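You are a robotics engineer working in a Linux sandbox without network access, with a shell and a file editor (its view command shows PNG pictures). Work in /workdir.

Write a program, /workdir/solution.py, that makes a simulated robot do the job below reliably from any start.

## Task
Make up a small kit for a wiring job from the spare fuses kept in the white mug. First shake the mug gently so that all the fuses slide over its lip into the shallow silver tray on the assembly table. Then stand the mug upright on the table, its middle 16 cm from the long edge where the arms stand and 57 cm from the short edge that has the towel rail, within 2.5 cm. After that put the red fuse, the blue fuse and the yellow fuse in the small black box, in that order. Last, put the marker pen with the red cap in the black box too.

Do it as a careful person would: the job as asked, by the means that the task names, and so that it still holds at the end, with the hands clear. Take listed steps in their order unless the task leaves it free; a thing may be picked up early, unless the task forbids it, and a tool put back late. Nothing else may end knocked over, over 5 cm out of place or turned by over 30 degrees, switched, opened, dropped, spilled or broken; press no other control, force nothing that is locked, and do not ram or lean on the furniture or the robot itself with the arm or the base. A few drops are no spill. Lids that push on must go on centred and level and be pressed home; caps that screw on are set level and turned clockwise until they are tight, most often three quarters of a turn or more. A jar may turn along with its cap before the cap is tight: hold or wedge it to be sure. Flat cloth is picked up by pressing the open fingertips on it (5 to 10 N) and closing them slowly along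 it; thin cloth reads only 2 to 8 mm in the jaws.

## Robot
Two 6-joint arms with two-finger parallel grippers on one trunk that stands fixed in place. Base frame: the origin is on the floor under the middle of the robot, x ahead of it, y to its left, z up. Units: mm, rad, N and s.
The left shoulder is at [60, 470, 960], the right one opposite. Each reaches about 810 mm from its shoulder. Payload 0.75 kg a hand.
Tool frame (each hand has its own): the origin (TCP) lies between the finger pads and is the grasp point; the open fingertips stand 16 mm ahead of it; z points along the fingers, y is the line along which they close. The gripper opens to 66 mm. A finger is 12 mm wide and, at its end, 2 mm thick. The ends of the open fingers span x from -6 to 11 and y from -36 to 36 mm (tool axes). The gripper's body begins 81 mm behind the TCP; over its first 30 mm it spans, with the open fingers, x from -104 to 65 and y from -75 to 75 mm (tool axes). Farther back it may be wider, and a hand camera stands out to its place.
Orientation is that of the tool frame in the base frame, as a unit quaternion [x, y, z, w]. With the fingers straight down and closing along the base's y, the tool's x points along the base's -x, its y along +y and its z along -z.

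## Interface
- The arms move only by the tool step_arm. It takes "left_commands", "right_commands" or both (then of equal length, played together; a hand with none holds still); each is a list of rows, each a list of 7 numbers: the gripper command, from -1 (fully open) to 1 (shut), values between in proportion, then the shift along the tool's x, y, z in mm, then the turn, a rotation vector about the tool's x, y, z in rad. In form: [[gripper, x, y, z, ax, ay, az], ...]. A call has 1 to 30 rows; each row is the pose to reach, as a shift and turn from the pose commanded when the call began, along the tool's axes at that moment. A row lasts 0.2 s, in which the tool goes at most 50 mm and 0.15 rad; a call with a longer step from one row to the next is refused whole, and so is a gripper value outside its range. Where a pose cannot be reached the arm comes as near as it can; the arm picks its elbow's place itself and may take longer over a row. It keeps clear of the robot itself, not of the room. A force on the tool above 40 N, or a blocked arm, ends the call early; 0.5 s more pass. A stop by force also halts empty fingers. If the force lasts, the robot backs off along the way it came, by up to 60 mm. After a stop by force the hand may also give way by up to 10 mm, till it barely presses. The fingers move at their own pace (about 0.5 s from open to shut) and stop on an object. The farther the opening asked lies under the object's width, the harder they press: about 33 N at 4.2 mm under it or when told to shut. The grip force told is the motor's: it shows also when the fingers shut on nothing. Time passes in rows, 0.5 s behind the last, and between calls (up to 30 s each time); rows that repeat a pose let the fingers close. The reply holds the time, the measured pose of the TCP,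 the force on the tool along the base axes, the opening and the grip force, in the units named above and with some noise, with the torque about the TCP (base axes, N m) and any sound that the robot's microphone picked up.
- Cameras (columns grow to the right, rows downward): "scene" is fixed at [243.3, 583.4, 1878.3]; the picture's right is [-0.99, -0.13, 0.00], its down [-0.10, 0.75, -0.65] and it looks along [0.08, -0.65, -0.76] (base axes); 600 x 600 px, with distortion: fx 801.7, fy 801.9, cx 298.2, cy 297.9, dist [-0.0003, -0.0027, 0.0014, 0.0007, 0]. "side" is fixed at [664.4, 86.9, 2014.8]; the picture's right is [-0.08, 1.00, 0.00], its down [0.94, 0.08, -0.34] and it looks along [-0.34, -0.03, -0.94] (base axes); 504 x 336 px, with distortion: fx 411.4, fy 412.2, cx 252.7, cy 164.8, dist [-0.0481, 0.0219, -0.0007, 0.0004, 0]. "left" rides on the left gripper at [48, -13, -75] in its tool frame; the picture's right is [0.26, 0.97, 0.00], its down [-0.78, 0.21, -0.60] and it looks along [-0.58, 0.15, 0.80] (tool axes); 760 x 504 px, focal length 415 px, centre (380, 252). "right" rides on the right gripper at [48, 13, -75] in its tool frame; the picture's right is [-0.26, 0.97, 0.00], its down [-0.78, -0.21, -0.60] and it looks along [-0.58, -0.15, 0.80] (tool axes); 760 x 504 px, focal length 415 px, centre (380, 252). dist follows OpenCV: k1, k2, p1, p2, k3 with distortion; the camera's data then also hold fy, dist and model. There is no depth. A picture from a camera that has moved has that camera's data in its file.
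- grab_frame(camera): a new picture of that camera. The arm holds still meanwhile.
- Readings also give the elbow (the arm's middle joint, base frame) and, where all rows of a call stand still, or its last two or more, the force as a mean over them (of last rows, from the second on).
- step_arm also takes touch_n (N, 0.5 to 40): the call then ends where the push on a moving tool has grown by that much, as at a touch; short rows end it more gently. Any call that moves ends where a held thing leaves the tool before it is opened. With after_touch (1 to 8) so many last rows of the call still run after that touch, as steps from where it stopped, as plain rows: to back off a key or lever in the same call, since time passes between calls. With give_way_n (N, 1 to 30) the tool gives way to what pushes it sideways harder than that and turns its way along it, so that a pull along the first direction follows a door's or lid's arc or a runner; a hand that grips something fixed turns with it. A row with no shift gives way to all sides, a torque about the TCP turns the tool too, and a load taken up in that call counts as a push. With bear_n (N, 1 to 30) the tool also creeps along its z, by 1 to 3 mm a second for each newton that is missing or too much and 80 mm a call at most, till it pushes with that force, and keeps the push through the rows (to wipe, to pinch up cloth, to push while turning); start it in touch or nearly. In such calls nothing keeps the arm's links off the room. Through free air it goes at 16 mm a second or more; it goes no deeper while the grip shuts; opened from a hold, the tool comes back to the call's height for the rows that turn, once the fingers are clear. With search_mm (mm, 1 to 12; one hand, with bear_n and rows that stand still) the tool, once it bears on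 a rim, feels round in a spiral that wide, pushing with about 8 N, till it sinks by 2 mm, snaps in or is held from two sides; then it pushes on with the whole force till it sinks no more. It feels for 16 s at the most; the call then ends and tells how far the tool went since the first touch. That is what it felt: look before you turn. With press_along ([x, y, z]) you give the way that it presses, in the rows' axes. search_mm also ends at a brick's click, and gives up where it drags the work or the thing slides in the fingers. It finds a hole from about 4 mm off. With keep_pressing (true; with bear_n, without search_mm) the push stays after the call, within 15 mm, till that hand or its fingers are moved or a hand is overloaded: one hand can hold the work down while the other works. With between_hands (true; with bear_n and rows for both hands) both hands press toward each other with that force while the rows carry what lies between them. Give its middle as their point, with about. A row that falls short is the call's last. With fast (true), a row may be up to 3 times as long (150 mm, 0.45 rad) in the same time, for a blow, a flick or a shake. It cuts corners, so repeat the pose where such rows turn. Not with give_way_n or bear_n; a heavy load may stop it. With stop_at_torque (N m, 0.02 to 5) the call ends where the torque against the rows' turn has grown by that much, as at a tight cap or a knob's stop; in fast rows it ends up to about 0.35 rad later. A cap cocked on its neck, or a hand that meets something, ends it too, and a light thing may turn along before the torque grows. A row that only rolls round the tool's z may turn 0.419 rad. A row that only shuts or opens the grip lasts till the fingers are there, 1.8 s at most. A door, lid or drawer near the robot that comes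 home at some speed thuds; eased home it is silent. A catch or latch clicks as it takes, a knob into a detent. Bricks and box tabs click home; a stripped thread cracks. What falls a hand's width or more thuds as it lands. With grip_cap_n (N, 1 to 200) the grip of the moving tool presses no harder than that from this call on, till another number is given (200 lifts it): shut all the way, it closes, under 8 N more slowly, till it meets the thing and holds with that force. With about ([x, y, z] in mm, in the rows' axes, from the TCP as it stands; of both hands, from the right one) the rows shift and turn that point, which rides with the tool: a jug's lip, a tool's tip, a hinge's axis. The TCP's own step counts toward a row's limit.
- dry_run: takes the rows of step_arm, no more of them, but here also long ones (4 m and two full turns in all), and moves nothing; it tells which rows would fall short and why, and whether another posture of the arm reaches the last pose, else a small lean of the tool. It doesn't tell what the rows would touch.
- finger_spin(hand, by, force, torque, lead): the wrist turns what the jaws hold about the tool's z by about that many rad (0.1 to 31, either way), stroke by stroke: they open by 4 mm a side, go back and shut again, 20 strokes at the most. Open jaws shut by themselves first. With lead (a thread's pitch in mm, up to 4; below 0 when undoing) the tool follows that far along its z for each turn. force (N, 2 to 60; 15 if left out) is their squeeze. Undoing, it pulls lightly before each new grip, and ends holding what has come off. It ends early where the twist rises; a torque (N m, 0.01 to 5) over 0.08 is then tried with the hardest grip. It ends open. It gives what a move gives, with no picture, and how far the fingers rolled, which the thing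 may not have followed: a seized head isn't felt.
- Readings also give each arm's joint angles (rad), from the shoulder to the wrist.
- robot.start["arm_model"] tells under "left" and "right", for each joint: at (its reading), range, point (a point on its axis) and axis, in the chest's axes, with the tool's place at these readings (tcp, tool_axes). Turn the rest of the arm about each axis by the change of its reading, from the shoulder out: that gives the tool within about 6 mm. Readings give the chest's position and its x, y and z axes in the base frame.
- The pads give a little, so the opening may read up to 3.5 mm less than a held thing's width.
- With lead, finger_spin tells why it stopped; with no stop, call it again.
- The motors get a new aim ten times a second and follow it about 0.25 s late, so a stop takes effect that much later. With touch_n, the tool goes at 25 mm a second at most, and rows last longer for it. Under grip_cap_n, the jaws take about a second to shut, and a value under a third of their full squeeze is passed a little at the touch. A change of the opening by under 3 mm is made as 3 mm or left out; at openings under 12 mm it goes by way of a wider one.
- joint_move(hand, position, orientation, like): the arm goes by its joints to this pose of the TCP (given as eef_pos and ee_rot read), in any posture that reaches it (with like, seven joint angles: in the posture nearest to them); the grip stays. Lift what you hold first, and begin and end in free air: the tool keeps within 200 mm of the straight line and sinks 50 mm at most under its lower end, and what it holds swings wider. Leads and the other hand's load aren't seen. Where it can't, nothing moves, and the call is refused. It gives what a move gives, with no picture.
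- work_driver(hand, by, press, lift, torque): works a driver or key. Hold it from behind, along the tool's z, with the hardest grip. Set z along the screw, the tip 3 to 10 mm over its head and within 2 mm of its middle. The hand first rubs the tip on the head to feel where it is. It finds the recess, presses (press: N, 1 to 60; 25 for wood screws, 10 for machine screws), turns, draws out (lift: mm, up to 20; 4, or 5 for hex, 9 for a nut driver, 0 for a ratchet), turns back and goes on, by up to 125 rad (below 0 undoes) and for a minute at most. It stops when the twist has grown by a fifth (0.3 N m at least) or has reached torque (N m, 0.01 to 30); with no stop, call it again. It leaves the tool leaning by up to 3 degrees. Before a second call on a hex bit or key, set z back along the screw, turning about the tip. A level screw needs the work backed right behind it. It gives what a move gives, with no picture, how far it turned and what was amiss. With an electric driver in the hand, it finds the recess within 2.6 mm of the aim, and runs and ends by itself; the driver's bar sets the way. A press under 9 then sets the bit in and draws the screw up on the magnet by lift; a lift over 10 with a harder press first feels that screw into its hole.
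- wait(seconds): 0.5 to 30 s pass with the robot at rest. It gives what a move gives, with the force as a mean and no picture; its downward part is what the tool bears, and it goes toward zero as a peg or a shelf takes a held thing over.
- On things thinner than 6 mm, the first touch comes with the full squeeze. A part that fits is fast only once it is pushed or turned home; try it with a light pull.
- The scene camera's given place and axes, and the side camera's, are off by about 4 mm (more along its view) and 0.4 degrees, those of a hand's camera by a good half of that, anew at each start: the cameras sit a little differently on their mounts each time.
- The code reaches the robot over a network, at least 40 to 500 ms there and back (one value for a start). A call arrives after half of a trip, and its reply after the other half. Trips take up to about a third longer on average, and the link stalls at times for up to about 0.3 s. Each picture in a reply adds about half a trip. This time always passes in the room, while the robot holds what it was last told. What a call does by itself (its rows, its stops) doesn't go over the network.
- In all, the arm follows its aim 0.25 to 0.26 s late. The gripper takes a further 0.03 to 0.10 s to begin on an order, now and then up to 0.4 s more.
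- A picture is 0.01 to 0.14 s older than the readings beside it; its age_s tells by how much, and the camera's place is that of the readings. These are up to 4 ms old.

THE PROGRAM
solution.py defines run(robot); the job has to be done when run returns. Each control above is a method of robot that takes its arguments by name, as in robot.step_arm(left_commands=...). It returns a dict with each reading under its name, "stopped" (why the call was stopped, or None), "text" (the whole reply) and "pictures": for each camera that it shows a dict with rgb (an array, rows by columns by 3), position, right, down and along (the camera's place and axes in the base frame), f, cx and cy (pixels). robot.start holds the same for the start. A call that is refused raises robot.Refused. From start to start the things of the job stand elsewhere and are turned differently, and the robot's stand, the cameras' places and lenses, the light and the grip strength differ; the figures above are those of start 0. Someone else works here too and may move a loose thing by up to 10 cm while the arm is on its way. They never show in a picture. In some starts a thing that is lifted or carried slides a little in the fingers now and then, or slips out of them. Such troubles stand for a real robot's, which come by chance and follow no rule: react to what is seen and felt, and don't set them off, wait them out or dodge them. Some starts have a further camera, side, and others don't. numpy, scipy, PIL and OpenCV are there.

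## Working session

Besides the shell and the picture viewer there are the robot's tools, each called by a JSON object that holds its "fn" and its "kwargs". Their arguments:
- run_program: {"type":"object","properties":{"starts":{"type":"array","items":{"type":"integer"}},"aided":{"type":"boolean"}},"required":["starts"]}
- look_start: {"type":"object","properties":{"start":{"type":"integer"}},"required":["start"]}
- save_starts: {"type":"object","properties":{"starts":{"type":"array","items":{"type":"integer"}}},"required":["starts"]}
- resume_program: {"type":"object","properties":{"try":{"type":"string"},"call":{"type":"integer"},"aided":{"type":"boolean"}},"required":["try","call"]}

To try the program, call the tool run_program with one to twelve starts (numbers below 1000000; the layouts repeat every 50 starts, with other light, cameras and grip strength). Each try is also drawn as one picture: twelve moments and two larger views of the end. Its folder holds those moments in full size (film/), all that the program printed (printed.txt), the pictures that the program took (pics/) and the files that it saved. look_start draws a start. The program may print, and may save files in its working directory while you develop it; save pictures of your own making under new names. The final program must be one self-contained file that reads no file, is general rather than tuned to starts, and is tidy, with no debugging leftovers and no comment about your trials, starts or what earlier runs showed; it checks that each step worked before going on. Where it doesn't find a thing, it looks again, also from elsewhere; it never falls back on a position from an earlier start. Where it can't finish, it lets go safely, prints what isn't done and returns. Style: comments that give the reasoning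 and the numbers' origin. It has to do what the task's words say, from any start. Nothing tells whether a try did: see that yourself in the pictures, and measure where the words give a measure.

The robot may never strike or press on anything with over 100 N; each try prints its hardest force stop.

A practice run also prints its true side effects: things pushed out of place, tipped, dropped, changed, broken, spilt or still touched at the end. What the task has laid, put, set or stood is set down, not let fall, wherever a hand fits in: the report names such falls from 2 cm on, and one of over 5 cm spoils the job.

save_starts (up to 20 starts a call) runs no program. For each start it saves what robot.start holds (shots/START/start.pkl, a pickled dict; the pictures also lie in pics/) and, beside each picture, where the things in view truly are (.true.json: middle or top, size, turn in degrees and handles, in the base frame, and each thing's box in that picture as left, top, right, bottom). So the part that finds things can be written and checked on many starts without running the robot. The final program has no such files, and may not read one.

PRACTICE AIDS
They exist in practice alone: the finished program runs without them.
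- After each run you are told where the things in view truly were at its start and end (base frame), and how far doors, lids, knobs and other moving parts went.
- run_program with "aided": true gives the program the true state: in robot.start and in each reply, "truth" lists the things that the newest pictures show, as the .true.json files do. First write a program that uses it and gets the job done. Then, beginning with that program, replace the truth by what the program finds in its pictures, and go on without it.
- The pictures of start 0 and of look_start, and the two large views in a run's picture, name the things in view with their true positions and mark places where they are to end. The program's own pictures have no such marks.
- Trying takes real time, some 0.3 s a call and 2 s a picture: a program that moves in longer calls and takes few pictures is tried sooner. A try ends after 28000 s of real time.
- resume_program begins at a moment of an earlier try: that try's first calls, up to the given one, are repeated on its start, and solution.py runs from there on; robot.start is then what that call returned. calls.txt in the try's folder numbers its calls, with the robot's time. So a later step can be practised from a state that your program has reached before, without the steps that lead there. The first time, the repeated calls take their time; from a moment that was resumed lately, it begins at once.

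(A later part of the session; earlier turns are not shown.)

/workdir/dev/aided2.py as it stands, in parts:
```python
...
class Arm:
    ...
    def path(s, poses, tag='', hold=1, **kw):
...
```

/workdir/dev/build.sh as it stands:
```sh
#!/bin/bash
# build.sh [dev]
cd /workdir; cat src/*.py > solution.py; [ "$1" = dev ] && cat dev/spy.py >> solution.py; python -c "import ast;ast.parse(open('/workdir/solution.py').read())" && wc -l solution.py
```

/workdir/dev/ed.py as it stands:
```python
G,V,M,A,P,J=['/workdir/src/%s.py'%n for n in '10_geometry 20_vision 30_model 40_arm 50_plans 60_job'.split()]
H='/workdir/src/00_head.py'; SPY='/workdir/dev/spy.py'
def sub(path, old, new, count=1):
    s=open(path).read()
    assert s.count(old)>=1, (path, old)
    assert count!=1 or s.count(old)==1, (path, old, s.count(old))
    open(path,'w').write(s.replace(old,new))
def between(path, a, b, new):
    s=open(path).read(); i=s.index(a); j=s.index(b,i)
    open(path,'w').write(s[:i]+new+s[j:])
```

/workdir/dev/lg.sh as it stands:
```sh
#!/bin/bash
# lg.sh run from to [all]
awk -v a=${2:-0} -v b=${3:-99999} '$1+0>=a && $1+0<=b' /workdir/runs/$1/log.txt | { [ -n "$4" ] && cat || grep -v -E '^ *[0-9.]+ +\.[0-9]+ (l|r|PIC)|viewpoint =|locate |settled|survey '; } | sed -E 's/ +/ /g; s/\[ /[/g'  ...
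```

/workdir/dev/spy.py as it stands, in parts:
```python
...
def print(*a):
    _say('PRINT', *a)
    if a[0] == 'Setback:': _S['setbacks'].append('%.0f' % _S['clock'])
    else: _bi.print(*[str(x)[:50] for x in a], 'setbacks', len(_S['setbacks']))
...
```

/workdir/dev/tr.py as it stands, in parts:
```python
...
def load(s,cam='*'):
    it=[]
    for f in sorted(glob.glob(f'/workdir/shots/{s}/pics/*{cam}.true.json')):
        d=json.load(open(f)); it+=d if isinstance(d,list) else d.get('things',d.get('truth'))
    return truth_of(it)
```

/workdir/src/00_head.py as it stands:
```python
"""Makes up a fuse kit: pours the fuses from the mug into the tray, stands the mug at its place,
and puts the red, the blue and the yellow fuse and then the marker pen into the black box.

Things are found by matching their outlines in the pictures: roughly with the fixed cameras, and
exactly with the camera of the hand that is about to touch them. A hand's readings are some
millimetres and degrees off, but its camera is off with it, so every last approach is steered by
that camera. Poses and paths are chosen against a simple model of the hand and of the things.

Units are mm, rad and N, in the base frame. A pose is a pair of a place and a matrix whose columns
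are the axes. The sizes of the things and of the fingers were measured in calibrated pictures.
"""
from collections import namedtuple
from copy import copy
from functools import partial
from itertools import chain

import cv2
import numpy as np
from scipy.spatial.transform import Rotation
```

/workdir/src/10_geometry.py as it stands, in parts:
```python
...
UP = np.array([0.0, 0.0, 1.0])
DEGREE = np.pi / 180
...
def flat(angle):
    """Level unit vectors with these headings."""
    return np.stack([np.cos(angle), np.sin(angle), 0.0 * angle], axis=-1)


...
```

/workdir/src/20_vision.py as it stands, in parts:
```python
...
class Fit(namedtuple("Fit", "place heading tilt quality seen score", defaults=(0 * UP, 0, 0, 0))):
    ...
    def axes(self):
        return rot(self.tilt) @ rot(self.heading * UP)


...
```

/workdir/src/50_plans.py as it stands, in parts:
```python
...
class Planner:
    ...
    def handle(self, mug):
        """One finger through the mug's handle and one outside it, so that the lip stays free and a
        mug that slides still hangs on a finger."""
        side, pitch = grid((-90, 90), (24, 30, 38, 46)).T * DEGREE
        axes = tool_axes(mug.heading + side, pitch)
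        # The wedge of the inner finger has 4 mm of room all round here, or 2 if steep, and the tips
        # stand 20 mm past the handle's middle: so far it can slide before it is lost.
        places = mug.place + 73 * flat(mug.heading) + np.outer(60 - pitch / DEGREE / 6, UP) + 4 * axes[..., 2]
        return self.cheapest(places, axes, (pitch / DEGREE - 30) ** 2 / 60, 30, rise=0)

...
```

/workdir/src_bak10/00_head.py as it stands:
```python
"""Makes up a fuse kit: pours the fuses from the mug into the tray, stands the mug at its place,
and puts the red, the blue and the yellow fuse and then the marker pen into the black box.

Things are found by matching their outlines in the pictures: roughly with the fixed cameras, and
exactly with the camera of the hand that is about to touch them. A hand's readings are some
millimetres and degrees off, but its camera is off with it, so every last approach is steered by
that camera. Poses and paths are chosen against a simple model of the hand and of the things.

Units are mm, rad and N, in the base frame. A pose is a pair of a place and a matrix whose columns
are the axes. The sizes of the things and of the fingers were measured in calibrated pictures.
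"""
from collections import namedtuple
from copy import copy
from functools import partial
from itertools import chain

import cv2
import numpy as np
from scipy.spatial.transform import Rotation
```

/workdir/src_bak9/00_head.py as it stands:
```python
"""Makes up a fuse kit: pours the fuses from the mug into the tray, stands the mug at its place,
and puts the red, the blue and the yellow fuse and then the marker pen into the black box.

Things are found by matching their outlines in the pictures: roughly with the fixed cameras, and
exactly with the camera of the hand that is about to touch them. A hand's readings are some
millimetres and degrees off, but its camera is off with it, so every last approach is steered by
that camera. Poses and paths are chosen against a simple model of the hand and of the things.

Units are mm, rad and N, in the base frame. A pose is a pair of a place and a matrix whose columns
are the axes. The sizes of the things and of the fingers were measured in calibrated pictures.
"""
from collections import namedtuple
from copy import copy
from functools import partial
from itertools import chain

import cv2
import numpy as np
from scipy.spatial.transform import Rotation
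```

```bash
cd /workdir && python - <<'EOF'
import sys; sys.path.insert(0,'/workdir/dev')
from ed import *
sub(P,'''        # The wedge of the inner finger has 4 mm of room all round here, or 2 if steep, and the tips
        # stand 20 mm past the handle's middle: so far it can slide before it is lost.
        places = mug.place + 73 * flat(mug.heading) + np.outer(60 - pitch / DEGREE / 6, UP) + 4 * axes[..., 2]
''','''        # The wedge of the inner finger has 4 mm of room all round here, or 2 if steep. The tips stand
        # 18 mm past the handle's middle, which leaves it room to slide; deeper, the mug droops more.
        places = mug.place + 72.5 * flat(mug.heading) + np.outer(60 - pitch / DEGREE / 6, UP) + 2 * axes[..., 2]
''')
EOF
dev/build.sh dev; cat dev/sb.sh
```

```text
1685 solution.py
#!/bin/bash
for r in /workdir/runs/$1_start*; do o=$(awk '/PRINT Setback|heard/ {print; next} /MOVED/ {gsub(/[][,]/," "); dx=$4-$9; dy=$5-$10; if (dx*dx+dy*dy>100 || $13>3) print}' $r/log.txt | sed -E 's/ +/ /g; s/\.0 / /g' | cut -c1-${W:-130} | head -${2:-8}); [ -n "$o" ] && { echo "== $(basename $r)"; echo "$o"; }; done
```

{"fn": "run_program", "kwargs": {"starts": [1022,1023,1024,1025,1026,1027,1028,1029,1030,1031,1032,1033], "aided": true}}

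```text
start 1022: the program ran to its end; ended at 471 s after 241 calls; force stops 0; side effects: none; picture: runs/046_start1022/film.png
truly, at the start (base frame, mm): mug middle [412.0, 130.0, 967.0], turned -180.0 degrees; parts tray middle [449.0, -18.0, 935.0], turned 67.0 degrees; assembly table top [682.0, -223.0, 920.0], turned -90.0 degrees; fuse middle [432.0, 118.0, 931.0], turned -90.0 degrees; parts tray middle [337.0, -212.0, 947.0], turned 90.0 degrees; fuse middle [432.0, 145.0, 943.0], turned -98.0 degrees; marker pen middle [292.0, -20.0, 929.0], turned 74.0 degrees; sponge middle [585.0, -400.0, 936.0]; spanner middle [575.0, 20.0, 923.0], turned -86.0 degrees; fuel injector middle [575.0, -170.0, 995.0], turned -90.0 degrees
truly, at the end (base frame, mm): mug middle [415.0, 124.0, 967.0], turned -170.0 degrees; parts tray middle [449.0, -15.0, 935.0], turned 67.0 degrees; assembly table top [682.0, -223.0, 920.0], turned -90.0 degrees; fuse middle [332.0, -214.0, 928.0], turned 133.0 degrees; parts tray middle [339.0, -211.0, 947.0], turned 90.0 degrees; fuse middle [349.0, -175.0, 928.0], turned -105.0 degrees; fuse middle [372.0, -251.0, 928.0], turned -46.0 degrees; marker pen middle [344.0, -218.0, 940.0], turned 49.0 degrees; radiator cap middle [570.0, 435.0, 935.0], turned -10.0 degrees; sponge middle [585.0, -400.0, 936.0]; cap tester pump handle middle [656.0, 520.0, 1063.0], turned to -0.0 degrees (shut 0.0, open 35.0); cap tester bleed button middle [634.0, 564.0, 941.0], slid to -0.0 (shut 0.0, open 6.0); fuel injector middle [575.0, -170.0, 995.0], turned -90.0 degrees
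truly, parts that move: cap tester pump handle turns from 0 (shut) to 35 (open) degrees: -0 at the start, -0 to -0 on the way, -0 at the end; cap tester bleed button slides from 0 (shut) to 6 (open) mm: -0 at the start, -0 to -0 on the way, -0 at the end; ring filer crank turns from 0 (shut) to 360 (open) degrees: 0 at the start, 0 to 0 on the way, 0 at the end
All done. setbacks 0
RESULT mug axis [ 3.7 -2.7] cpu 124   setbacks 0

start 1023: the program ran to its end; ended at 591 s after 284 calls; force stops 0; side effects: none; picture: runs/046_start1023/film.png
truly, at the start (base frame, mm): mug middle [462.0, 130.0, 967.0], turned -180.0 degrees; parts tray middle [486.0, -21.0, 935.0], turned -131.0 degrees; assembly table top [732.0, -223.0, 920.0], turned -90.0 degrees; fuse middle [482.0, 118.0, 931.0], turned -90.0 degrees; parts tray middle [394.0, -325.0, 947.0], turned -74.0 degrees; fuse middle [482.0, 143.0, 936.0], turned -90.0 degrees; fuse middle [482.0, 145.0, 943.0], turned -98.0 degrees; marker pen middle [351.0, -25.0, 929.0], turned 76.0 degrees; radiator cap middle [620.0, 435.0, 935.0], turned -10.0 degrees; sponge middle [635.0, -400.0, 936.0]
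truly, at the end (base frame, mm): mug middle [472.0, 129.0, 967.0], turned -165.0 degrees; parts tray middle [479.0, -32.0, 935.0], turned -130.0 degrees; assembly table top [732.0, -223.0, 920.0], turned -90.0 degrees; fuse middle [409.0, -335.0, 928.0], turned -65.0 degrees; parts tray middle [399.0, -326.0, 947.0], turned -73.0 degrees; fuse middle [392.0, -304.0, 928.0], turned 113.0 degrees; fuse middle [380.0, -351.0, 928.0], turned 116.0 degrees; marker pen middle [404.0, -331.0, 940.0], turned 65.0 degrees; sponge middle [635.0, -400.0, 936.0]
truly, parts that move: cap tester bleed button slides from 0 (shut) to 6 (open) mm: -0 at the start, -0 to -0 on the way, -0 at the end; cap tester pump handle turns from 0 (shut) to 35 (open) degrees: -0 at the start, -0 to -0 on the way, -0 at the end; ring filer crank turns from 0 (shut) to 360 (open) degrees: 0 at the start, 0 to 0 on the way, 0 at the end
All done. setbacks 0
RESULT mug axis [10.4  3.9] cpu 139   setbacks 0

start 1024: the program ran to its end; ended at 481 s after 237 calls; force stops 0; side effects: none; picture: runs/046_start1024/film.png
truly, at the start (base frame, mm): mug middle [362.0, 180.0, 967.0], turned -180.0 degrees; parts tray middle [413.0, -85.0, 935.0], turned -86.0 degrees; assembly table top [632.0, -173.0, 920.0], turned -90.0 degrees; fuse middle [382.0, 168.0, 931.0], turned -90.0 degrees; parts tray middle [332.0, -273.0, 947.0], turned 127.0 degrees; fuse middle [382.0, 193.0, 936.0], turned -90.0 degrees; fuse middle [382.0, 195.0, 943.0], turned -98.0 degrees; marker pen middle [266.0, 52.0, 929.0], turned -76.0 degrees; sponge middle [535.0, -350.0, 936.0]; spanner middle [525.0, 70.0, 923.0], turned -86.0 degrees; fitted oil filter middle [650.0, 40.0, 1028.0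], turned -90.0 degrees; test port plug middle [650.0, 125.0, 973.0], turned -90.0 degrees; piston middle [620.0, -230.0, 972.0], turned -70.0 degrees; fuel injector middle [525.0, -120.0, 995.0], turned -90.0 degrees; radiator cap middle [520.0, 485.0, 935.0], turned -10.0 degrees
truly, at the end (base frame, mm): mug middle [371.0, 173.0, 967.0], turned -166.0 degrees; parts tray middle [413.0, -83.0, 935.0], turned -86.0 degrees; assembly table top [632.0, -173.0, 920.0], turned -90.0 degrees; fuse middle [327.0, -283.0, 928.0], turned -134.0 degrees; parts tray middle [332.0, -273.0, 947.0], turned 127.0 degrees; fuse middle [363.0, -249.0, 928.0], turned 123.0 degrees; fuse middle [307.0, -249.0, 928.0], turned -151.0 degrees; marker pen middle [333.0, -274.0, 941.0], turned -91.0 degrees; radiator cap middle [520.0, 485.0, 935.0], turned -10.0 degrees; sponge middle [535.0, -350.0, 936.0]; piston middle [620.0, -230.0, 972.0], turned -70.0 degrees
truly, parts that move: cap tester pump handle turns from 0 (shut) to 35 (open) degrees: -0 at the start, -0 to -0 on the way, -0 at the end; cap tester bleed button slides from 0 (shut) to 6 (open) mm: -0 at the start, -0 to -0 on the way, -0 at the end; ring filer crank turns from 0 (shut) to 360 (open) degrees: 0 at the start, 0 to 0 on the way, 0 at the end
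All done. setbacks 0
RESULT mug axis [ 9.4 -2.4] cpu 127   setbacks 0

start 1025: the program ran to its end; ended at 723 s after 330 calls; force stops 0; side effects: none; picture: runs/046_start1025/film.png
truly, at the start (base frame, mm): mug middle [462.0, 80.0, 967.0], turned -180.0 degrees; parts tray middle [496.0, -81.0, 935.0], turned -170.0 degrees; assembly table top [732.0, -272.0, 920.0], turned -90.0 degrees; fuse middle [482.0, 68.0, 931.0], turned -90.0 degrees; parts tray middle [489.0, -282.0, 947.0], turned -30.0 degrees; fuse middle [482.0, 95.0, 943.0], turned -98.0 degrees; marker pen middle [345.0, -116.0, 929.0], turned -68.0 degrees; radiator cap middle [620.0, 385.0, 935.0], turned -10.0 degrees; sponge middle [635.0, -450.0, 936.0]; cap tester bleed button middle [684.0, 514.0, 941.0], slid to -0.0 (shut 0.0, open 6.0); fuel injector middle [625.0, -220.0, 995.0], turned -90.0 degrees
truly, at the end (base frame, mm): mug middle [464.0, 95.0, 967.0], turned 166.0 degrees; parts tray middle [492.0, -63.0, 935.0], turned -167.0 degrees; assembly table top [732.0, -272.0, 920.0], turned -90.0 degrees; fuse middle [475.0, -283.0, 928.0], turned -140.0 degrees; parts tray middle [492.0, -282.0, 947.0], turned -30.0 degrees; fuse middle [524.0, -267.0, 928.0], turned 111.0 degrees; fuse middle [524.0, -300.0, 928.0], turned -71.0 degrees; marker pen middle [493.0, -288.0, 941.0], turned -71.0 degrees; radiator cap middle [620.0, 385.0, 935.0], turned -10.0 degrees; sponge middle [635.0, -450.0, 936.0]; fuel injector middle [625.0, -220.0, 995.0], turned -90.0 degrees
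truly, parts that move: cap tester bleed button slides from 0 (shut) to 6 (open) mm: -0 at the start, -0 to -0 on the way, -0 at the end; cap tester pump handle turns from 0 (shut) to 35 (open) degrees: -0 at the start, -0 to -0 on the way, -0 at the end; ring filer crank turns from 0 (shut) to 360 (open) degrees: 0 at the start, 0 to 0 on the way, 0 at the end
All done. setbacks 5
RESULT mug axis [2.4 9.4] cpu 149   setbacks 5

start 1026: the program ran to its end; ended at 532 s after 238 calls; force stops 0; side effects: none; picture: runs/046_start1026/film.png
truly, at the start (base frame, mm): mug middle [362.0, 180.0, 967.0], turned -180.0 degrees; parts tray middle [389.0, 13.0, 935.0], turned 69.0 degrees; assembly table top [632.0, -173.0, 920.0], turned -90.0 degrees; fuse middle [382.0, 168.0, 931.0], turned -90.0 degrees; parts tray middle [385.0, -188.0, 947.0], turned 141.0 degrees; fuse middle [382.0, 193.0, 936.0], turned -90.0 degrees; fuse middle [382.0, 195.0, 943.0], turned -98.0 degrees; marker pen middle [263.0, -8.0, 929.0], turned -109.0 degrees; sponge middle [535.0, -350.0, 936.0]; spanner middle [525.0, 70.0, 923.0], turned -86.0 degrees; fitted oil filter middle [650.0, 40.0, 1028.0], turned -90.0 degrees; test port plug middle [650.0, 125.0, 973.0], turned -90.0 degrees; piston middle [620.0, -230.0, 972.0], turned -70.0 degrees
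truly, at the end (base frame, mm): mug middle [362.0, 176.0, 967.0], turned -156.0 degrees; parts tray middle [390.0, 12.0, 935.0], turned 69.0 degrees; assembly table top [632.0, -173.0, 920.0], turned -90.0 degrees; fuse middle [399.0, -190.0, 928.0], turned -37.0 degrees; parts tray middle [387.0, -185.0, 947.0], turned 141.0 degrees; fuse middle [365.0, -163.0, 928.0], turned -126.0 degrees; fuse middle [377.0, -216.0, 928.0], turned -36.0 degrees; marker pen middle [386.0, -183.0, 941.0], turned -81.0 degrees; radiator cap middle [520.0, 485.0, 935.0], turned -10.0 degrees; cap tester pump handle middle [606.0, 570.0, 1063.0], turned to -0.0 degrees (shut 0.0, open 35.0); sponge middle [535.0, -350.0, 936.0]; cap tester bleed button middle [584.0, 614.0, 941.0], slid to -0.0 (shut 0.0, open 6.0); radiator cap middle [670.0, 485.0, 935.0], turned 10.0 degrees; piston middle [620.0, -230.0, 972.0], turned -70.0 degrees
truly, parts that move: cap tester pump handle turns from 0 (shut) to 35 (open) degrees: -0 at the start, -0 to -0 on the way, -0 at the end; cap tester bleed button slides from 0 (shut) to 6 (open) mm: -0 at the start, -0 to -0 on the way, -0 at the end; ring filer crank turns from 0 (shut) to 360 (open) degrees: 0 at the start, 0 to 0 on the way, 0 at the end
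All done. setbacks 0
RESULT mug axis [-0.6  3.7] cpu 139   setbacks 0

start 1027: the program ran to its end; ended at 586 s after 283 calls; force stops 0; side effects: none; picture: runs/046_start1027/film.png
truly, at the start (base frame, mm): mug middle [412.0, 230.0, 967.0], turned -180.0 degrees; parts tray middle [467.0, 59.0, 935.0], turned 79.0 degrees; assembly table top [682.0, -123.0, 920.0], turned -90.0 degrees; fuse middle [432.0, 218.0, 931.0], turned -90.0 degrees; parts tray middle [380.0, -161.0, 947.0], turned -147.0 degrees; fuse middle [432.0, 243.0, 936.0], turned -90.0 degrees; fuse middle [432.0, 245.0, 943.0], turned -98.0 degrees; marker pen middle [306.0, 60.0, 929.0], turned 51.0 degrees; sponge middle [585.0, -300.0, 936.0]; spanner middle [575.0, 120.0, 923.0], turned -86.0 degrees; radiator cap middle [570.0, 535.0, 935.0], turned -10.0 degrees
truly, at the end (base frame, mm): mug middle [414.0, 221.0, 967.0], turned -171.0 degrees; parts tray middle [460.0, 52.0, 935.0], turned 80.0 degrees; assembly table top [682.0, -123.0, 920.0], turned -90.0 degrees; fuse middle [378.0, -170.0, 928.0], turned -139.0 degrees; parts tray middle [377.0, -162.0, 947.0], turned -147.0 degrees; fuse middle [413.0, -143.0, 928.0], turned 24.0 degrees; fuse middle [355.0, -140.0, 928.0], turned 129.0 degrees; marker pen middle [379.0, -164.0, 941.0], turned -9.0 degrees; radiator cap middle [570.0, 535.0, 935.0], turned -10.0 degrees; sponge middle [585.0, -300.0, 936.0]; cap tester pump handle middle [656.0, 620.0, 1063.0], turned to -0.0 degrees (shut 0.0, open 35.0); cap tester bleed button middle [634.0, 664.0, 941.0], slid to -0.0 (shut 0.0, open 6.0)
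truly, parts that move: cap tester pump handle turns from 0 (shut) to 35 (open) degrees: -0 at the start, -0 to -0 on the way, -0 at the end; cap tester bleed button slides from 0 (shut) to 6 (open) mm: -0 at the start, -0 to -0 on the way, -0 at the end; ring filer crank turns from 0 (shut) to 360 (open) degrees: 0 at the start, 0 to 0 on the way, 0 at the end
All done. setbacks 0
RESULT mug axis [ 2.8 -6. ] cpu 149   setbacks 0

start 1028: the program ran to its end; ended at 843 s after 409 calls; force stops 0; side effects: none; picture: runs/046_start1028/film.png
truly, at the start (base frame, mm): mug middle [462.0, 130.0, 967.0], turned -180.0 degrees; parts tray middle [507.0, -15.0, 935.0], turned -72.0 degrees; assembly table top [732.0, -223.0, 920.0], turned -90.0 degrees; fuse middle [482.0, 118.0, 931.0], turned -90.0 degrees; parts tray middle [485.0, -349.0, 947.0], turned 79.0 degrees; fuse middle [482.0, 143.0, 936.0], turned -90.0 degrees; fuse middle [482.0, 145.0, 943.0], turned -98.0 degrees; marker pen middle [358.0, -117.0, 929.0], turned 65.0 degrees; radiator cap middle [620.0, 435.0, 935.0], turned -10.0 degrees; sponge middle [635.0, -400.0, 936.0]; cap tester pump handle middle [706.0, 520.0, 1063.0], turned to -0.0 degrees (shut 0.0, open 35.0)
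truly, at the end (base frame, mm): mug middle [469.0, 132.0, 967.0], turned -169.0 degrees; parts tray middle [499.0, -20.0, 935.0], turned -72.0 degrees; assembly table top [732.0, -223.0, 920.0], turned -90.0 degrees; fuse middle [490.0, -350.0, 928.0], turned 167.0 degrees; parts tray middle [483.0, -348.0, 947.0], turned 80.0 degrees; fuse middle [496.0, -315.0, 928.0], turned 75.0 degrees; fuse middle [483.0, -384.0, 928.0], turned 89.0 degrees; marker pen middle [482.0, -348.0, 941.0], turned 38.0 degrees; radiator cap middle [620.0, 435.0, 935.0], turned -10.0 degrees; sponge middle [635.0, -400.0, 936.0]; cap tester pump handle middle [706.0, 520.0, 1063.0], turned to -0.0 degrees (shut 0.0, open 35.0)
truly, parts that move: cap tester pump handle turns from 0 (shut) to 35 (open) degrees: -0 at the start, -0 to -0 on the way, -0 at the end; cap tester bleed button slides from 0 (shut) to 6 (open) mm: -0 at the start, -0 to -0 on the way, -0 at the end; ring filer crank turns from 0 (shut) to 360 (open) degrees: 0 at the start, 0 to 0 on the way, 0 at the end
All done. setbacks 1
RESULT mug axis [7.7 5.6] cpu 217   setbacks 1

start 1029: the program ran to its end; ended at 530 s after 237 calls; force stops 0; side effects: none; picture: runs/046_start1029/film.png
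truly, at the start (base frame, mm): mug middle [412.0, 80.0, 967.0], turned -180.0 degrees; parts tray middle [425.0, -65.0, 935.0], turned 71.0 degrees; assembly table top [682.0, -272.0, 920.0], turned -90.0 degrees; fuse middle [432.0, 68.0, 931.0], turned -90.0 degrees; parts tray middle [393.0, -351.0, 947.0], turned -59.0 degrees; fuse middle [432.0, 93.0, 936.0], turned -90.0 degrees; fuse middle [432.0, 95.0, 943.0], turned -98.0 degrees; marker pen middle [320.0, -100.0, 929.0], turned -90.0 degrees; radiator cap middle [570.0, 385.0, 935.0], turned -10.0 degrees; sponge middle [585.0, -450.0, 936.0]; cap tester pump handle middle [656.0, 470.0, 1063.0], turned to -0.0 degrees (shut 0.0, open 35.0); cap tester bleed button middle [634.0, 514.0, 941.0], slid to -0.0 (shut 0.0, open 6.0); fuel injector middle [575.0, -220.0, 995.0], turned -90.0 degrees; piston middle [670.0, -330.0, 972.0], turned -70.0 degrees
truly, at the end (base frame, mm): mug middle [422.0, 62.0, 967.0], turned -156.0 degrees; parts tray middle [424.0, -69.0, 935.0], turned 71.0 degrees; assembly table top [682.0, -272.0, 920.0], turned -90.0 degrees; fuse middle [410.0, -347.0, 928.0], turned 164.0 degrees; parts tray middle [392.0, -349.0, 947.0], turned -59.0 degrees; fuse middle [359.0, -352.0, 928.0], turned 36.0 degrees; fuse middle [394.0, -381.0, 928.0], turned -173.0 degrees; marker pen middle [384.0, -347.0, 940.0], turned -100.0 degrees; sponge middle [585.0, -450.0, 936.0]; radiator cap middle [570.0, 385.0, 935.0], turned -10.0 degrees; cap tester pump handle middle [656.0, 470.0, 1063.0], turned to -0.0 degrees (shut 0.0, open 35.0); cap tester bleed button middle [634.0, 514.0, 941.0], slid to -0.0 (shut 0.0, open 6.0); fuel injector middle [575.0, -220.0, 995.0], turned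 -90.0 degrees; piston middle [670.0, -330.0, 972.0], turned -70.0 degrees
truly, parts that move: cap tester pump handle turns from 0 (shut) to 35 (open) degrees: -0 at the start, -0 to -0 on the way, -0 at the end; cap tester bleed button slides from 0 (shut) to 6 (open) mm: -0 at the start, -0 to -0 on the way, -0 at the end; ring filer crank turns from 0 (shut) to 360 (open) degrees: 0 at the start, 0 to 0 on the way, 0 at the end
All done. setbacks 0
RESULT mug axis [  9.4 -11.3] cpu 132   setbacks 0

start 1030: the program ran to its end; ended at 815 s after 332 calls; force stops 0; side effects: none; picture: runs/046_start1030/film.png
truly, at the start (base frame, mm): mug middle [462.0, 130.0, 967.0], turned -180.0 degrees; parts tray middle [496.0, -25.0, 935.0], turned 174.0 degrees; assembly table top [732.0, -223.0, 920.0], turned -90.0 degrees; fuse middle [482.0, 118.0, 931.0], turned -90.0 degrees; parts tray middle [433.0, -213.0, 947.0], turned -87.0 degrees; fuse middle [482.0, 143.0, 936.0], turned -90.0 degrees; fuse middle [482.0, 145.0, 943.0], turned -98.0 degrees; marker pen middle [360.0, -7.0, 929.0], turned -97.0 degrees; sponge middle [635.0, -400.0, 936.0]
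truly, at the end (base frame, mm): mug middle [467.0, 120.0, 967.0], turned -157.0 degrees; parts tray middle [497.0, -24.0, 935.0], turned 174.0 degrees; assembly table top [732.0, -223.0, 920.0], turned -90.0 degrees; fuse middle [446.0, -206.0, 928.0], turned -97.0 degrees; parts tray middle [437.0, -209.0, 947.0], turned -88.0 degrees; fuse middle [414.0, -175.0, 928.0], turned 36.0 degrees; fuse middle [473.0, -176.0, 938.0], turned -93.0 degrees; marker pen middle [429.0, -208.0, 939.0], turned -48.0 degrees; sponge middle [635.0, -400.0, 936.0]
truly, parts that move: cap tester pump handle turns from 0 (shut) to 35 (open) degrees: -0 at the start, -0 to -0 on the way, -0 at the end; cap tester bleed button slides from 0 (shut) to 6 (open) mm: -0 at the start, -0 to -0 on the way, -0 at the end; ring filer crank turns from 0 (shut) to 360 (open) degrees: 0 at the start, 0 to 0 on the way, 0 at the end
All done. setbacks 0
RESULT mug axis [ 4.5 -2.6] cpu 205   setbacks 0

start 1031: the program ran to its end; ended at 577 s after 264 calls; force stops 0; side effects: none; picture: runs/046_start1031/film.png
truly, at the start (base frame, mm): mug middle [462.0, 80.0, 967.0], turned 180.0 degrees; parts tray middle [495.0, -46.0, 935.0], turned -3.0 degrees; assembly table top [732.0, -273.0, 920.0], turned -90.0 degrees; fuse middle [482.0, 68.0, 931.0], turned -90.0 degrees; parts tray middle [443.0, -386.0, 947.0], turned -3.0 degrees; fuse middle [482.0, 95.0, 943.0], turned -98.0 degrees; marker pen middle [359.0, -191.0, 929.0], turned -66.0 degrees; radiator cap middle [620.0, 385.0, 935.0], turned -10.0 degrees; cap tester pump handle middle [706.0, 470.0, 1063.0], turned to -0.0 degrees (shut 0.0, open 35.0); fuel injector middle [625.0, -220.0, 995.0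], turned -90.0 degrees
truly, at the end (base frame, mm): mug middle [464.0, 81.0, 967.0], turned 161.0 degrees; parts tray middle [493.0, -41.0, 935.0], turned -4.0 degrees; assembly table top [732.0, -273.0, 920.0], turned -90.0 degrees; fuse middle [438.0, -380.0, 928.0], turned -95.0 degrees; parts tray middle [436.0, -387.0, 947.0], turned -3.0 degrees; fuse middle [432.0, -424.0, 928.0], turned 172.0 degrees; fuse middle [406.0, -377.0, 928.0], turned -7.0 degrees; marker pen middle [437.0, -389.0, 941.0], turned -46.0 degrees; radiator cap middle [620.0, 385.0, 935.0], turned -10.0 degrees; sponge middle [635.0, -450.0, 936.0]; cap tester pump handle middle [706.0, 470.0, 1063.0], turned to -0.0 degrees (shut 0.0, open 35.0); cap tester bleed button middle [684.0, 514.0, 941.0], slid to -0.0 (shut 0.0, open 6.0); fuel injector middle [625.0, -220.0, 995.0], turned -90.0 degrees
truly, parts that move: cap tester pump handle turns from 0 (shut) to 35 (open) degrees: -0 at the start, -0 to -0 on the way, -0 at the end; cap tester bleed button slides from 0 (shut) to 6 (open) mm: -0 at the start, -0 to -0 on the way, -0 at the end; ring filer crank turns from 0 (shut) to 360 (open) degrees: 0 at the start, 0 to 0 on the way, 0 at the end
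All done. setbacks 0
RESULT mug axis [ 2.  -5.2] cpu 146   setbacks 0

start 1032: the program ran to its end; ended at 506 s after 238 calls; force stops 0; side effects: none; picture: runs/046_start1032/film.png
truly, at the start (base frame, mm): mug middle [412.0, 130.0, 967.0], turned -180.0 degrees; parts tray middle [418.0, -109.0, 935.0], turned 3.0 degrees; assembly table top [682.0, -223.0, 920.0], turned -90.0 degrees; fuse middle [432.0, 118.0, 931.0], turned -90.0 degrees; parts tray middle [406.0, -266.0, 947.0], turned -25.0 degrees; fuse middle [432.0, 143.0, 936.0], turned -90.0 degrees; fuse middle [432.0, 145.0, 943.0], turned -98.0 degrees; marker pen middle [308.0, 64.0, 929.0], turned -72.0 degrees; sponge middle [585.0, -400.0, 936.0]; spanner middle [575.0, 20.0, 923.0], turned -86.0 degrees; fuel injector middle [575.0, -170.0, 995.0], turned -90.0 degrees; radiator cap middle [570.0, 435.0, 935.0], turned -10.0 degrees
truly, at the end (base frame, mm): mug middle [416.0, 141.0, 967.0], turned 151.0 degrees; parts tray middle [420.0, -99.0, 935.0], turned 4.0 degrees; assembly table top [682.0, -223.0, 920.0], turned -90.0 degrees; fuse middle [402.0, -264.0, 928.0], turned -138.0 degrees; parts tray middle [403.0, -271.0, 947.0], turned -26.0 degrees; fuse middle [440.0, -288.0, 928.0], turned 148.0 degrees; fuse middle [385.0, -297.0, 928.0], turned -33.0 degrees; marker pen middle [402.0, -272.0, 941.0], turned -74.0 degrees; radiator cap middle [570.0, 435.0, 935.0], turned -10.0 degrees; sponge middle [585.0, -400.0, 936.0]; cap tester bleed button middle [634.0, 564.0, 941.0], slid to -0.0 (shut 0.0, open 6.0); fuel injector middle [575.0, -170.0, 995.0], turned -90.0 degrees
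truly, parts that move: cap tester pump handle turns from 0 (shut) to 35 (open) degrees: -0 at the start, -0 to -0 on the way, -0 at the end; cap tester bleed button slides from 0 (shut) to 6 (open) mm: -0 at the start, -0 to -0 on the way, -0 at the end; ring filer crank turns from 0 (shut) to 360 (open) degrees: 0 at the start, 0 to 0 on the way, 0 at the end
All done. setbacks 0
RESULT mug axis [2.6 1.8] cpu 124   setbacks 0

start 1033: the program ran to its end; ended at 477 s after 235 calls; force stops 0; side effects: none; picture: runs/046_start1033/film.png
truly, at the start (base frame, mm): mug middle [412.0, 130.0, 967.0], turned -180.0 degrees; parts tray middle [442.0, -69.0, 935.0], turned 174.0 degrees; assembly table top [682.0, -223.0, 920.0], turned -90.0 degrees; fuse middle [432.0, 118.0, 931.0], turned -90.0 degrees; parts tray middle [362.0, -343.0, 947.0], turned 111.0 degrees; fuse middle [432.0, 145.0, 943.0], turned -98.0 degrees; marker pen middle [303.0, -155.0, 929.0], turned 72.0 degrees; sponge middle [585.0, -400.0, 936.0]; spanner middle [575.0, 20.0, 923.0], turned -86.0 degrees; fuel injector middle [575.0, -170.0, 995.0], turned -90.0 degrees
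truly, at the end (base frame, mm): mug middle [417.0, 117.0, 967.0], turned -176.0 degrees; parts tray middle [441.0, -74.0, 935.0], turned 175.0 degrees; assembly table top [682.0, -223.0, 920.0], turned -90.0 degrees; fuse middle [367.0, -347.0, 928.0], turned -159.0 degrees; parts tray middle [367.0, -341.0, 947.0], turned 111.0 degrees; fuse middle [352.0, -309.0, 928.0], turned -70.0 degrees; fuse middle [397.0, -332.0, 928.0], turned 111.0 degrees; marker pen middle [367.0, -346.0, 940.0], turned 70.0 degrees; radiator cap middle [570.0, 435.0, 935.0], turned -10.0 degrees; sponge middle [585.0, -400.0, 936.0]; cap tester pump handle middle [656.0, 520.0, 1063.0], turned to -0.0 degrees (shut 0.0, open 35.0); cap tester bleed button middle [634.0, 564.0, 941.0], slid to -0.0 (shut 0.0, open 6.0); fuel injector middle [575.0, -170.0, 995.0], turned -90.0 degrees
truly, parts that move: cap tester pump handle turns from 0 (shut) to 35 (open) degrees: -0 at the start, -0 to -0 on the way, -0 at the end; cap tester bleed button slides from 0 (shut) to 6 (open) mm: -0 at the start, -0 to -0 on the way, -0 at the end; ring filer crank turns from 0 (shut) to 360 (open) degrees: 0 at the start, 0 to 0 on the way, 0 at the end
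All done. setbacks 0
RESULT mug axis [  6.  -11.7] cpu 127   setbacks 0
```

```bash
cd /workdir && dev/sb.sh 046; python dev/t_width.py >/dev/null; python - <<'EOF'
import pickle
for o in pickle.load(open('/tmp/widths.pkl','rb')):
    if o['run']>='046': print(o['run'],o['t'],o['plan'],'g',o['g'],'w',o['w'],'dt',o['dt'],'LOST' if o['lost'] else '')
EOF
grep -n "72.5" src/50_plans.py
```

```text
== 046_start1023
 371.9 MOVED tray 486 -21 935 -131 -> 435 -116 935 -131 0
 585 MOVED tray 431 -117 935 -130 -> 479 -32 935 -130 0
== 046_start1025
 386.1 MOVED tray 496 -81 935 -170 -> 492 -63 935 -167 0
 407.7 PRINT Setback: the yellow fuse didn't get down into the box
 443.8 PRINT Setback: can't get a good look at the box
 476.5 PRINT Setback: can't get a good look at the box
 508.2 PRINT Setback: can't get a good look at the box
 554.5 PRINT Setback: the yellow fuse didn't get down into the box
== 046_start1027
 184.4 MOVED tray 467 59 935 79 -> 424 10 935 79 0
 580.2 MOVED tray 422 13 935 80 -> 460 52 935 80 0
== 046_start1028
 254.2 MOVED tray 507 -15 935 -72 -> 478 -81 935 -72 0
 412.9 PRINT Setback: the right arm can't reach that far
 838.5 MOVED tray 475 -78 935 -73 -> 499 -20 935 -72 0
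046_start1022 41.8 ('l', -86, 30) g 32.7 w [10.8, 9.4, 10.1, 10.5, 10.1, 9.8] dt [-1, -2, -1, -1, -2] 
046_start1023 41.5 ('l', -92, 30) g 20.8 w [10.6, 9.2, 8.9] dt [8, 7, 8, 8, 7] 
046_start1024 45.9 ('l', -88, 30) g 21.6 w [13.1, 10.4, 11.1, 11.6, 11.2] dt [3, 3, 3, 2, 3] 
046_start1025 45.8 ('r', -268, 30) g 33.0 w [13.0, 9.8] dt [12, 12, 12, 12, 12] 
046_start1026 48.8 ('l', -88, 30) g 27.2 w [10.6, 8.3] dt [5, 5, 5, 5, 5] 
046_start1027 43.3 ('l', -91, 30) g 29.0 w [11.5, 9.9] dt [1, 0, 0, 0, 1] 
046_start1028 40.5 ('l', -90, 30) g 33.1 w [10.8, 9.4, 9.0, 9.4] dt [-1, -1, -1, -1, -1] 
046_start1028 157.7 ('l', -83, 30) g 33.0 w [10.8, 9.4] dt [] 
046_start1029 47.1 ('l', -86, 30) g 33.5 w [11.2, 10.0, 10.4, 11.2, 11.6, 10.8, 10.4] dt [4, 4, 4, 4, 3] 
046_start1030 55.1 ('l', -90, 30) g 33.0 w [12.4, 9.9] dt [3, 3, 3, 3, 2] 
046_start1031 51.9 ('r', -267, 30) g 24.2 w [11.2, 9.1] dt [9, 9, 8, 8, 7] 
046_start1032 49.9 ('r', -268, 30) g 32.9 w [13.5, 10.2] dt [9, 9, 8, 9, 8] 
046_start1033 44.1 ('l', -88, 30) g 33.1 w [13.0, 10.1, 9.1, 9.6, 9.9, 9.1] dt [3, 3, 2, 3, 2] 
149:        places = mug.place + 72.5 * flat(mug.heading) + np.outer(60 - pitch / DEGREE / 6, UP) + 2 * axes[..., 2]
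```

```bash
cd /workdir && W=210 dev/lg.sh 046_start1025 355 610 | grep -v -E "find_fuse (red|blue) fuse None"
```

```text
 360.0 #53 refine yellow fuse [489.1 -36.6 942.8] h 218 tilt [69.8 54.1] q 0.95 seen 0.84 ERR [-0.7 4.3 -3.2] yaw 1.1 ttilt 90 0.8s
 363.7 #54 refine yellow fuse [489.6 -37.9 943.4] h 218 tilt [69.9 54.5] q 0.95 seen 0.84 ERR [-0.3 3. -2.6] yaw 0.8 ttilt 90 0.6s
 363.7 steer = [492.6 -47.7 953.2] [] 
 372.1 press = -2.9 | off [-1.3 0.3 -2.9]
 380.3 box_up = False 
 380.3 box_up yellow fuse
 380.3 put right box
 380.3 drop = Plan(6.1 at [500.1 -293.5 957.3] h -261 p 90 open 15) 
 380.3 steer right box Plan(6.1 at [500.1 -293.5 957.3] h -261 p 90 open 15) 91.0 65.0
 386.1 MOVED tray [496.0, -81.0, 935.0] -170.0 -> [492.0, -63.0, 935.0] -167.0 0
 386.1 #55 refine box [490. -278.2 916. ] h 151 tilt [-1.8 -2.7] q 0.94 seen 0.35 ERR [-2. 4.8 -3.5] yaw 1.1 ttilt 0 0.3s
 388.9 #56 refine box [489.5 -279.9 915.3] h 151 tilt [-2.2 -3.2] q 0.96 seen 0.28 ERR [-2.5 3.1 -4.2] yaw 1.4 ttilt 0 0.4s
 388.9 steer = [500.5 -297.6 956.1] [] 
 407.7 press = 25.2 | off [2.5 0.1 25.7]
 407.7 PRINT Setback: the yellow fuse didn't get down into the box
 407.7 recover 
 416.7 box_up yellow fuse
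 416.7 put right box
 419.6 #57 search box [492.8 -281.2 920.2] h 152 tilt [0.1 -0.2] q 0.96 seen 0.28 ERR [0.8 1.8 0.7] yaw 2.3 ttilt 0 0.6s
 424.5 #58 search box [486.6 -286.8 920. ] h 150 tilt [0. 0.] q 0.76 seen 0.83 ERR [-5.4 -3.8 0.5] yaw 0.1 ttilt 0 0.7s
 429.3 #59 search box [489.9 -275.3 918. ] h 62 tilt [-0.7 0.6] q 0.86 seen 0.25 ERR [-2.1 7.7 -1.5] yaw -87.7 ttilt 0 0.7s
 434.1 #60 search box [486.7 -286.9 920. ] h 150 tilt [0. 0.] q 0.76 seen 0.83 ERR [-5.3 -3.9 0.5] yaw 0.0 ttilt 0 0.7s
 439.1 #61 search box [495.6 -280.3 922. ] h 152 tilt [-0.2 -0.4] q 0.95 seen 0.27 ERR [3.6 2.7 2.5] yaw 2.1 ttilt 0 0.4s
 443.8 #62 search box [486.5 -287.5 920. ] h 150 tilt [0. 0.] q 0.76 seen 0.83 ERR [-5.5 -4.5 0.5] yaw -0.3 ttilt 0 0.7s
 443.8 PRINT Setback: can't get a good look at the box
 443.8 recover 
 448.4 box_up yellow fuse
 448.4 put right box
 452.0 #63 search box [492.7 -281.8 918.2] h 152 tilt [-0.5 0.6] q 0.90 seen 0.29 ERR [0.7 1.2 -1.3] yaw 1.5 ttilt 0 0.4s
 456.7 #64 search box [486.5 -287.2 920. ] h 150 tilt [0. 0.] q 0.75 seen 0.83 ERR [-5.5 -4.2 0.5] yaw 0.0 ttilt 0 0.7s
 461.8 #65 search box [492. -283.2 918.8] h 152 tilt [0.3 0.1] q 0.89 seen 0.26 ERR [0. -0.2 -0.7] yaw 1.6 ttilt 0 0.7s
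 466.8 #66 search box [486.6 -287.6 920. ] h 150 tilt [0. 0.] q 0.76 seen 0.83 ERR [-5.4 -4.6 0.5] yaw -0.3 ttilt 0 0.9s
 471.9 #67 search box [494.1 -281.2 918.2] h 152 tilt [0.3 0.7] q 0.85 seen 0.28 ERR [2.1 1.8 -1.3] yaw 2.2 ttilt 0 0.5s
 476.5 #68 search box [486.6 -287.7 920. ] h 150 tilt [0. 0.] q 0.75 seen 0.83 ERR [-5.4 -4.7 0.5] yaw -0.4 ttilt 0 0.8s
 476.5 PRINT Setback: can't get a good look at the box
 476.5 recover 
 481.2 box_up yellow fuse
 481.2 put right box
 484.9 #69 search box [490.6 -277.3 921.5] h 153 tilt [-0.6 -0.7] q 0.94 seen 0.27 ERR [-1.4 5.7 2. ] yaw 2.7 ttilt 0 0.3s
 489.5 #70 search box [486.4 -287.4 920. ] h 150 tilt [0. 0.] q 0.76 seen 0.83 ERR [-5.6 -4.4 0.5] yaw 0.0 ttilt 0 0.6s
 494.3 #71 search box [495.2 -281.3 919.1] h 152 tilt [-0.6 1.7] q 0.92 seen 0.28 ERR [3.2 1.7 -0.4] yaw 1.8 ttilt 0 0.5s
 499.1 #72 search box [487.8 -287.8 920. ] h 150 tilt [0. 0.] q 0.75 seen 0.83 ERR [-4.2 -4.8 0.5] yaw 0.2 ttilt 0 0.6s
 503.9 #73 search box [489.8 -289.9 917.1] h 153 tilt [0.3 0.8] q 0.77 seen 0.30 ERR [-2.2 -6.9 -2.4] yaw 2.9 ttilt 0 0.3s
 508.2 #74 search box [486.3 -286.7 920. ] h 150 tilt [0. 0.] q 0.76 seen 0.83 ERR [-5.7 -3.7 0.5] yaw 0.1 ttilt 0 0.7s
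 508.2 PRINT Setback: can't get a good look at the box
 508.2 recover 
 512.9 box_up yellow fuse
 512.9 put right box
 516.6 #75 search box [491.6 -272. 917.4] h 63 tilt [-0.3 0.5] q 0.93 seen 0.27 ERR [-0.4 11. -2.1] yaw -87.2 ttilt 0 0.3s
 521.1 #76 search box [486.2 -287.9 920. ] h 150 tilt [0. 0.] q 0.75 seen 0.83 ERR [-5.8 -4.9 0.5] yaw -0.0 ttilt 0 0.5s
 526.1 #77 search box [496. -281.5 916.1] h 152 tilt [1.2 0.9] q 0.93 seen 0.34 ERR [4. 1.5 -3.4] yaw 1.8 ttilt 0 0.4s
 526.1 drop = Plan(6.5 at [498.9 -294.7 956.9] h 83 p 90 open 15) 
 526.1 steer right box Plan(6.5 at [498.9 -294.7 956.9] h 83 p 90 open 15) 91.0 65.0
 532.5 #78 refine box [493.4 -280.8 916.6] h 152 tilt [1. -0.8] q 0.93 seen 0.30 ERR [1.4 2.2 -2.9] yaw 2.0 ttilt 0 0.4s
 535.7 #79 refine box [492.1 -282.4 916.9] h 152 tilt [0.7 -1.1] q 0.94 seen 0.29 ERR [0.1 0.6 -2.6] yaw 1.7 ttilt 0 0.3s
 535.7 steer = [495. -295.6 957.7] [] 
 554.5 press = 23.2 | off [0. 1. 23.7]
 554.5 PRINT Setback: the yellow fuse didn't get down into the box
 554.5 recover 
 563.5 box_up yellow fuse
 563.5 put right box
 566.4 #80 search box [494.3 -278.7 917.2] h 152 tilt [-0.1 0.7] q 0.93 seen 0.31 ERR [2.3 4.3 -2.3] yaw 1.8 ttilt 0 0.6s
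 566.4 drop = Plan(6.2 at [505.4 -296.3 958. ] h -261 p 90 open 15) 
 566.4 steer right box Plan(6.2 at [505.4 -296.3 958. ] h -261 p 90 open 15) 91.0 65.0
 573.0 #81 refine box [493.9 -281.7 916.5] h 153 tilt [0.3 -0.1] q 0.94 seen 0.32 ERR [1.9 1.3 -3. ] yaw 2.5 ttilt 0 0.4s
 575.9 #82 refine box [492.9 -282.2 915.4] h 152 tilt [0.3 -0.1] q 0.95 seen 0.28 ERR [0.9 0.8 -4.1] yaw 1.8 ttilt 0 0.4s
 575.9 steer = [504. -299.8 956.2] [] 
 597.6 press = 15.5 | off [1.1 -3.2 15.5]
 609.0 box_up = False 
 609.0 box_up yellow fuse
 609.0 fuses_in box
```

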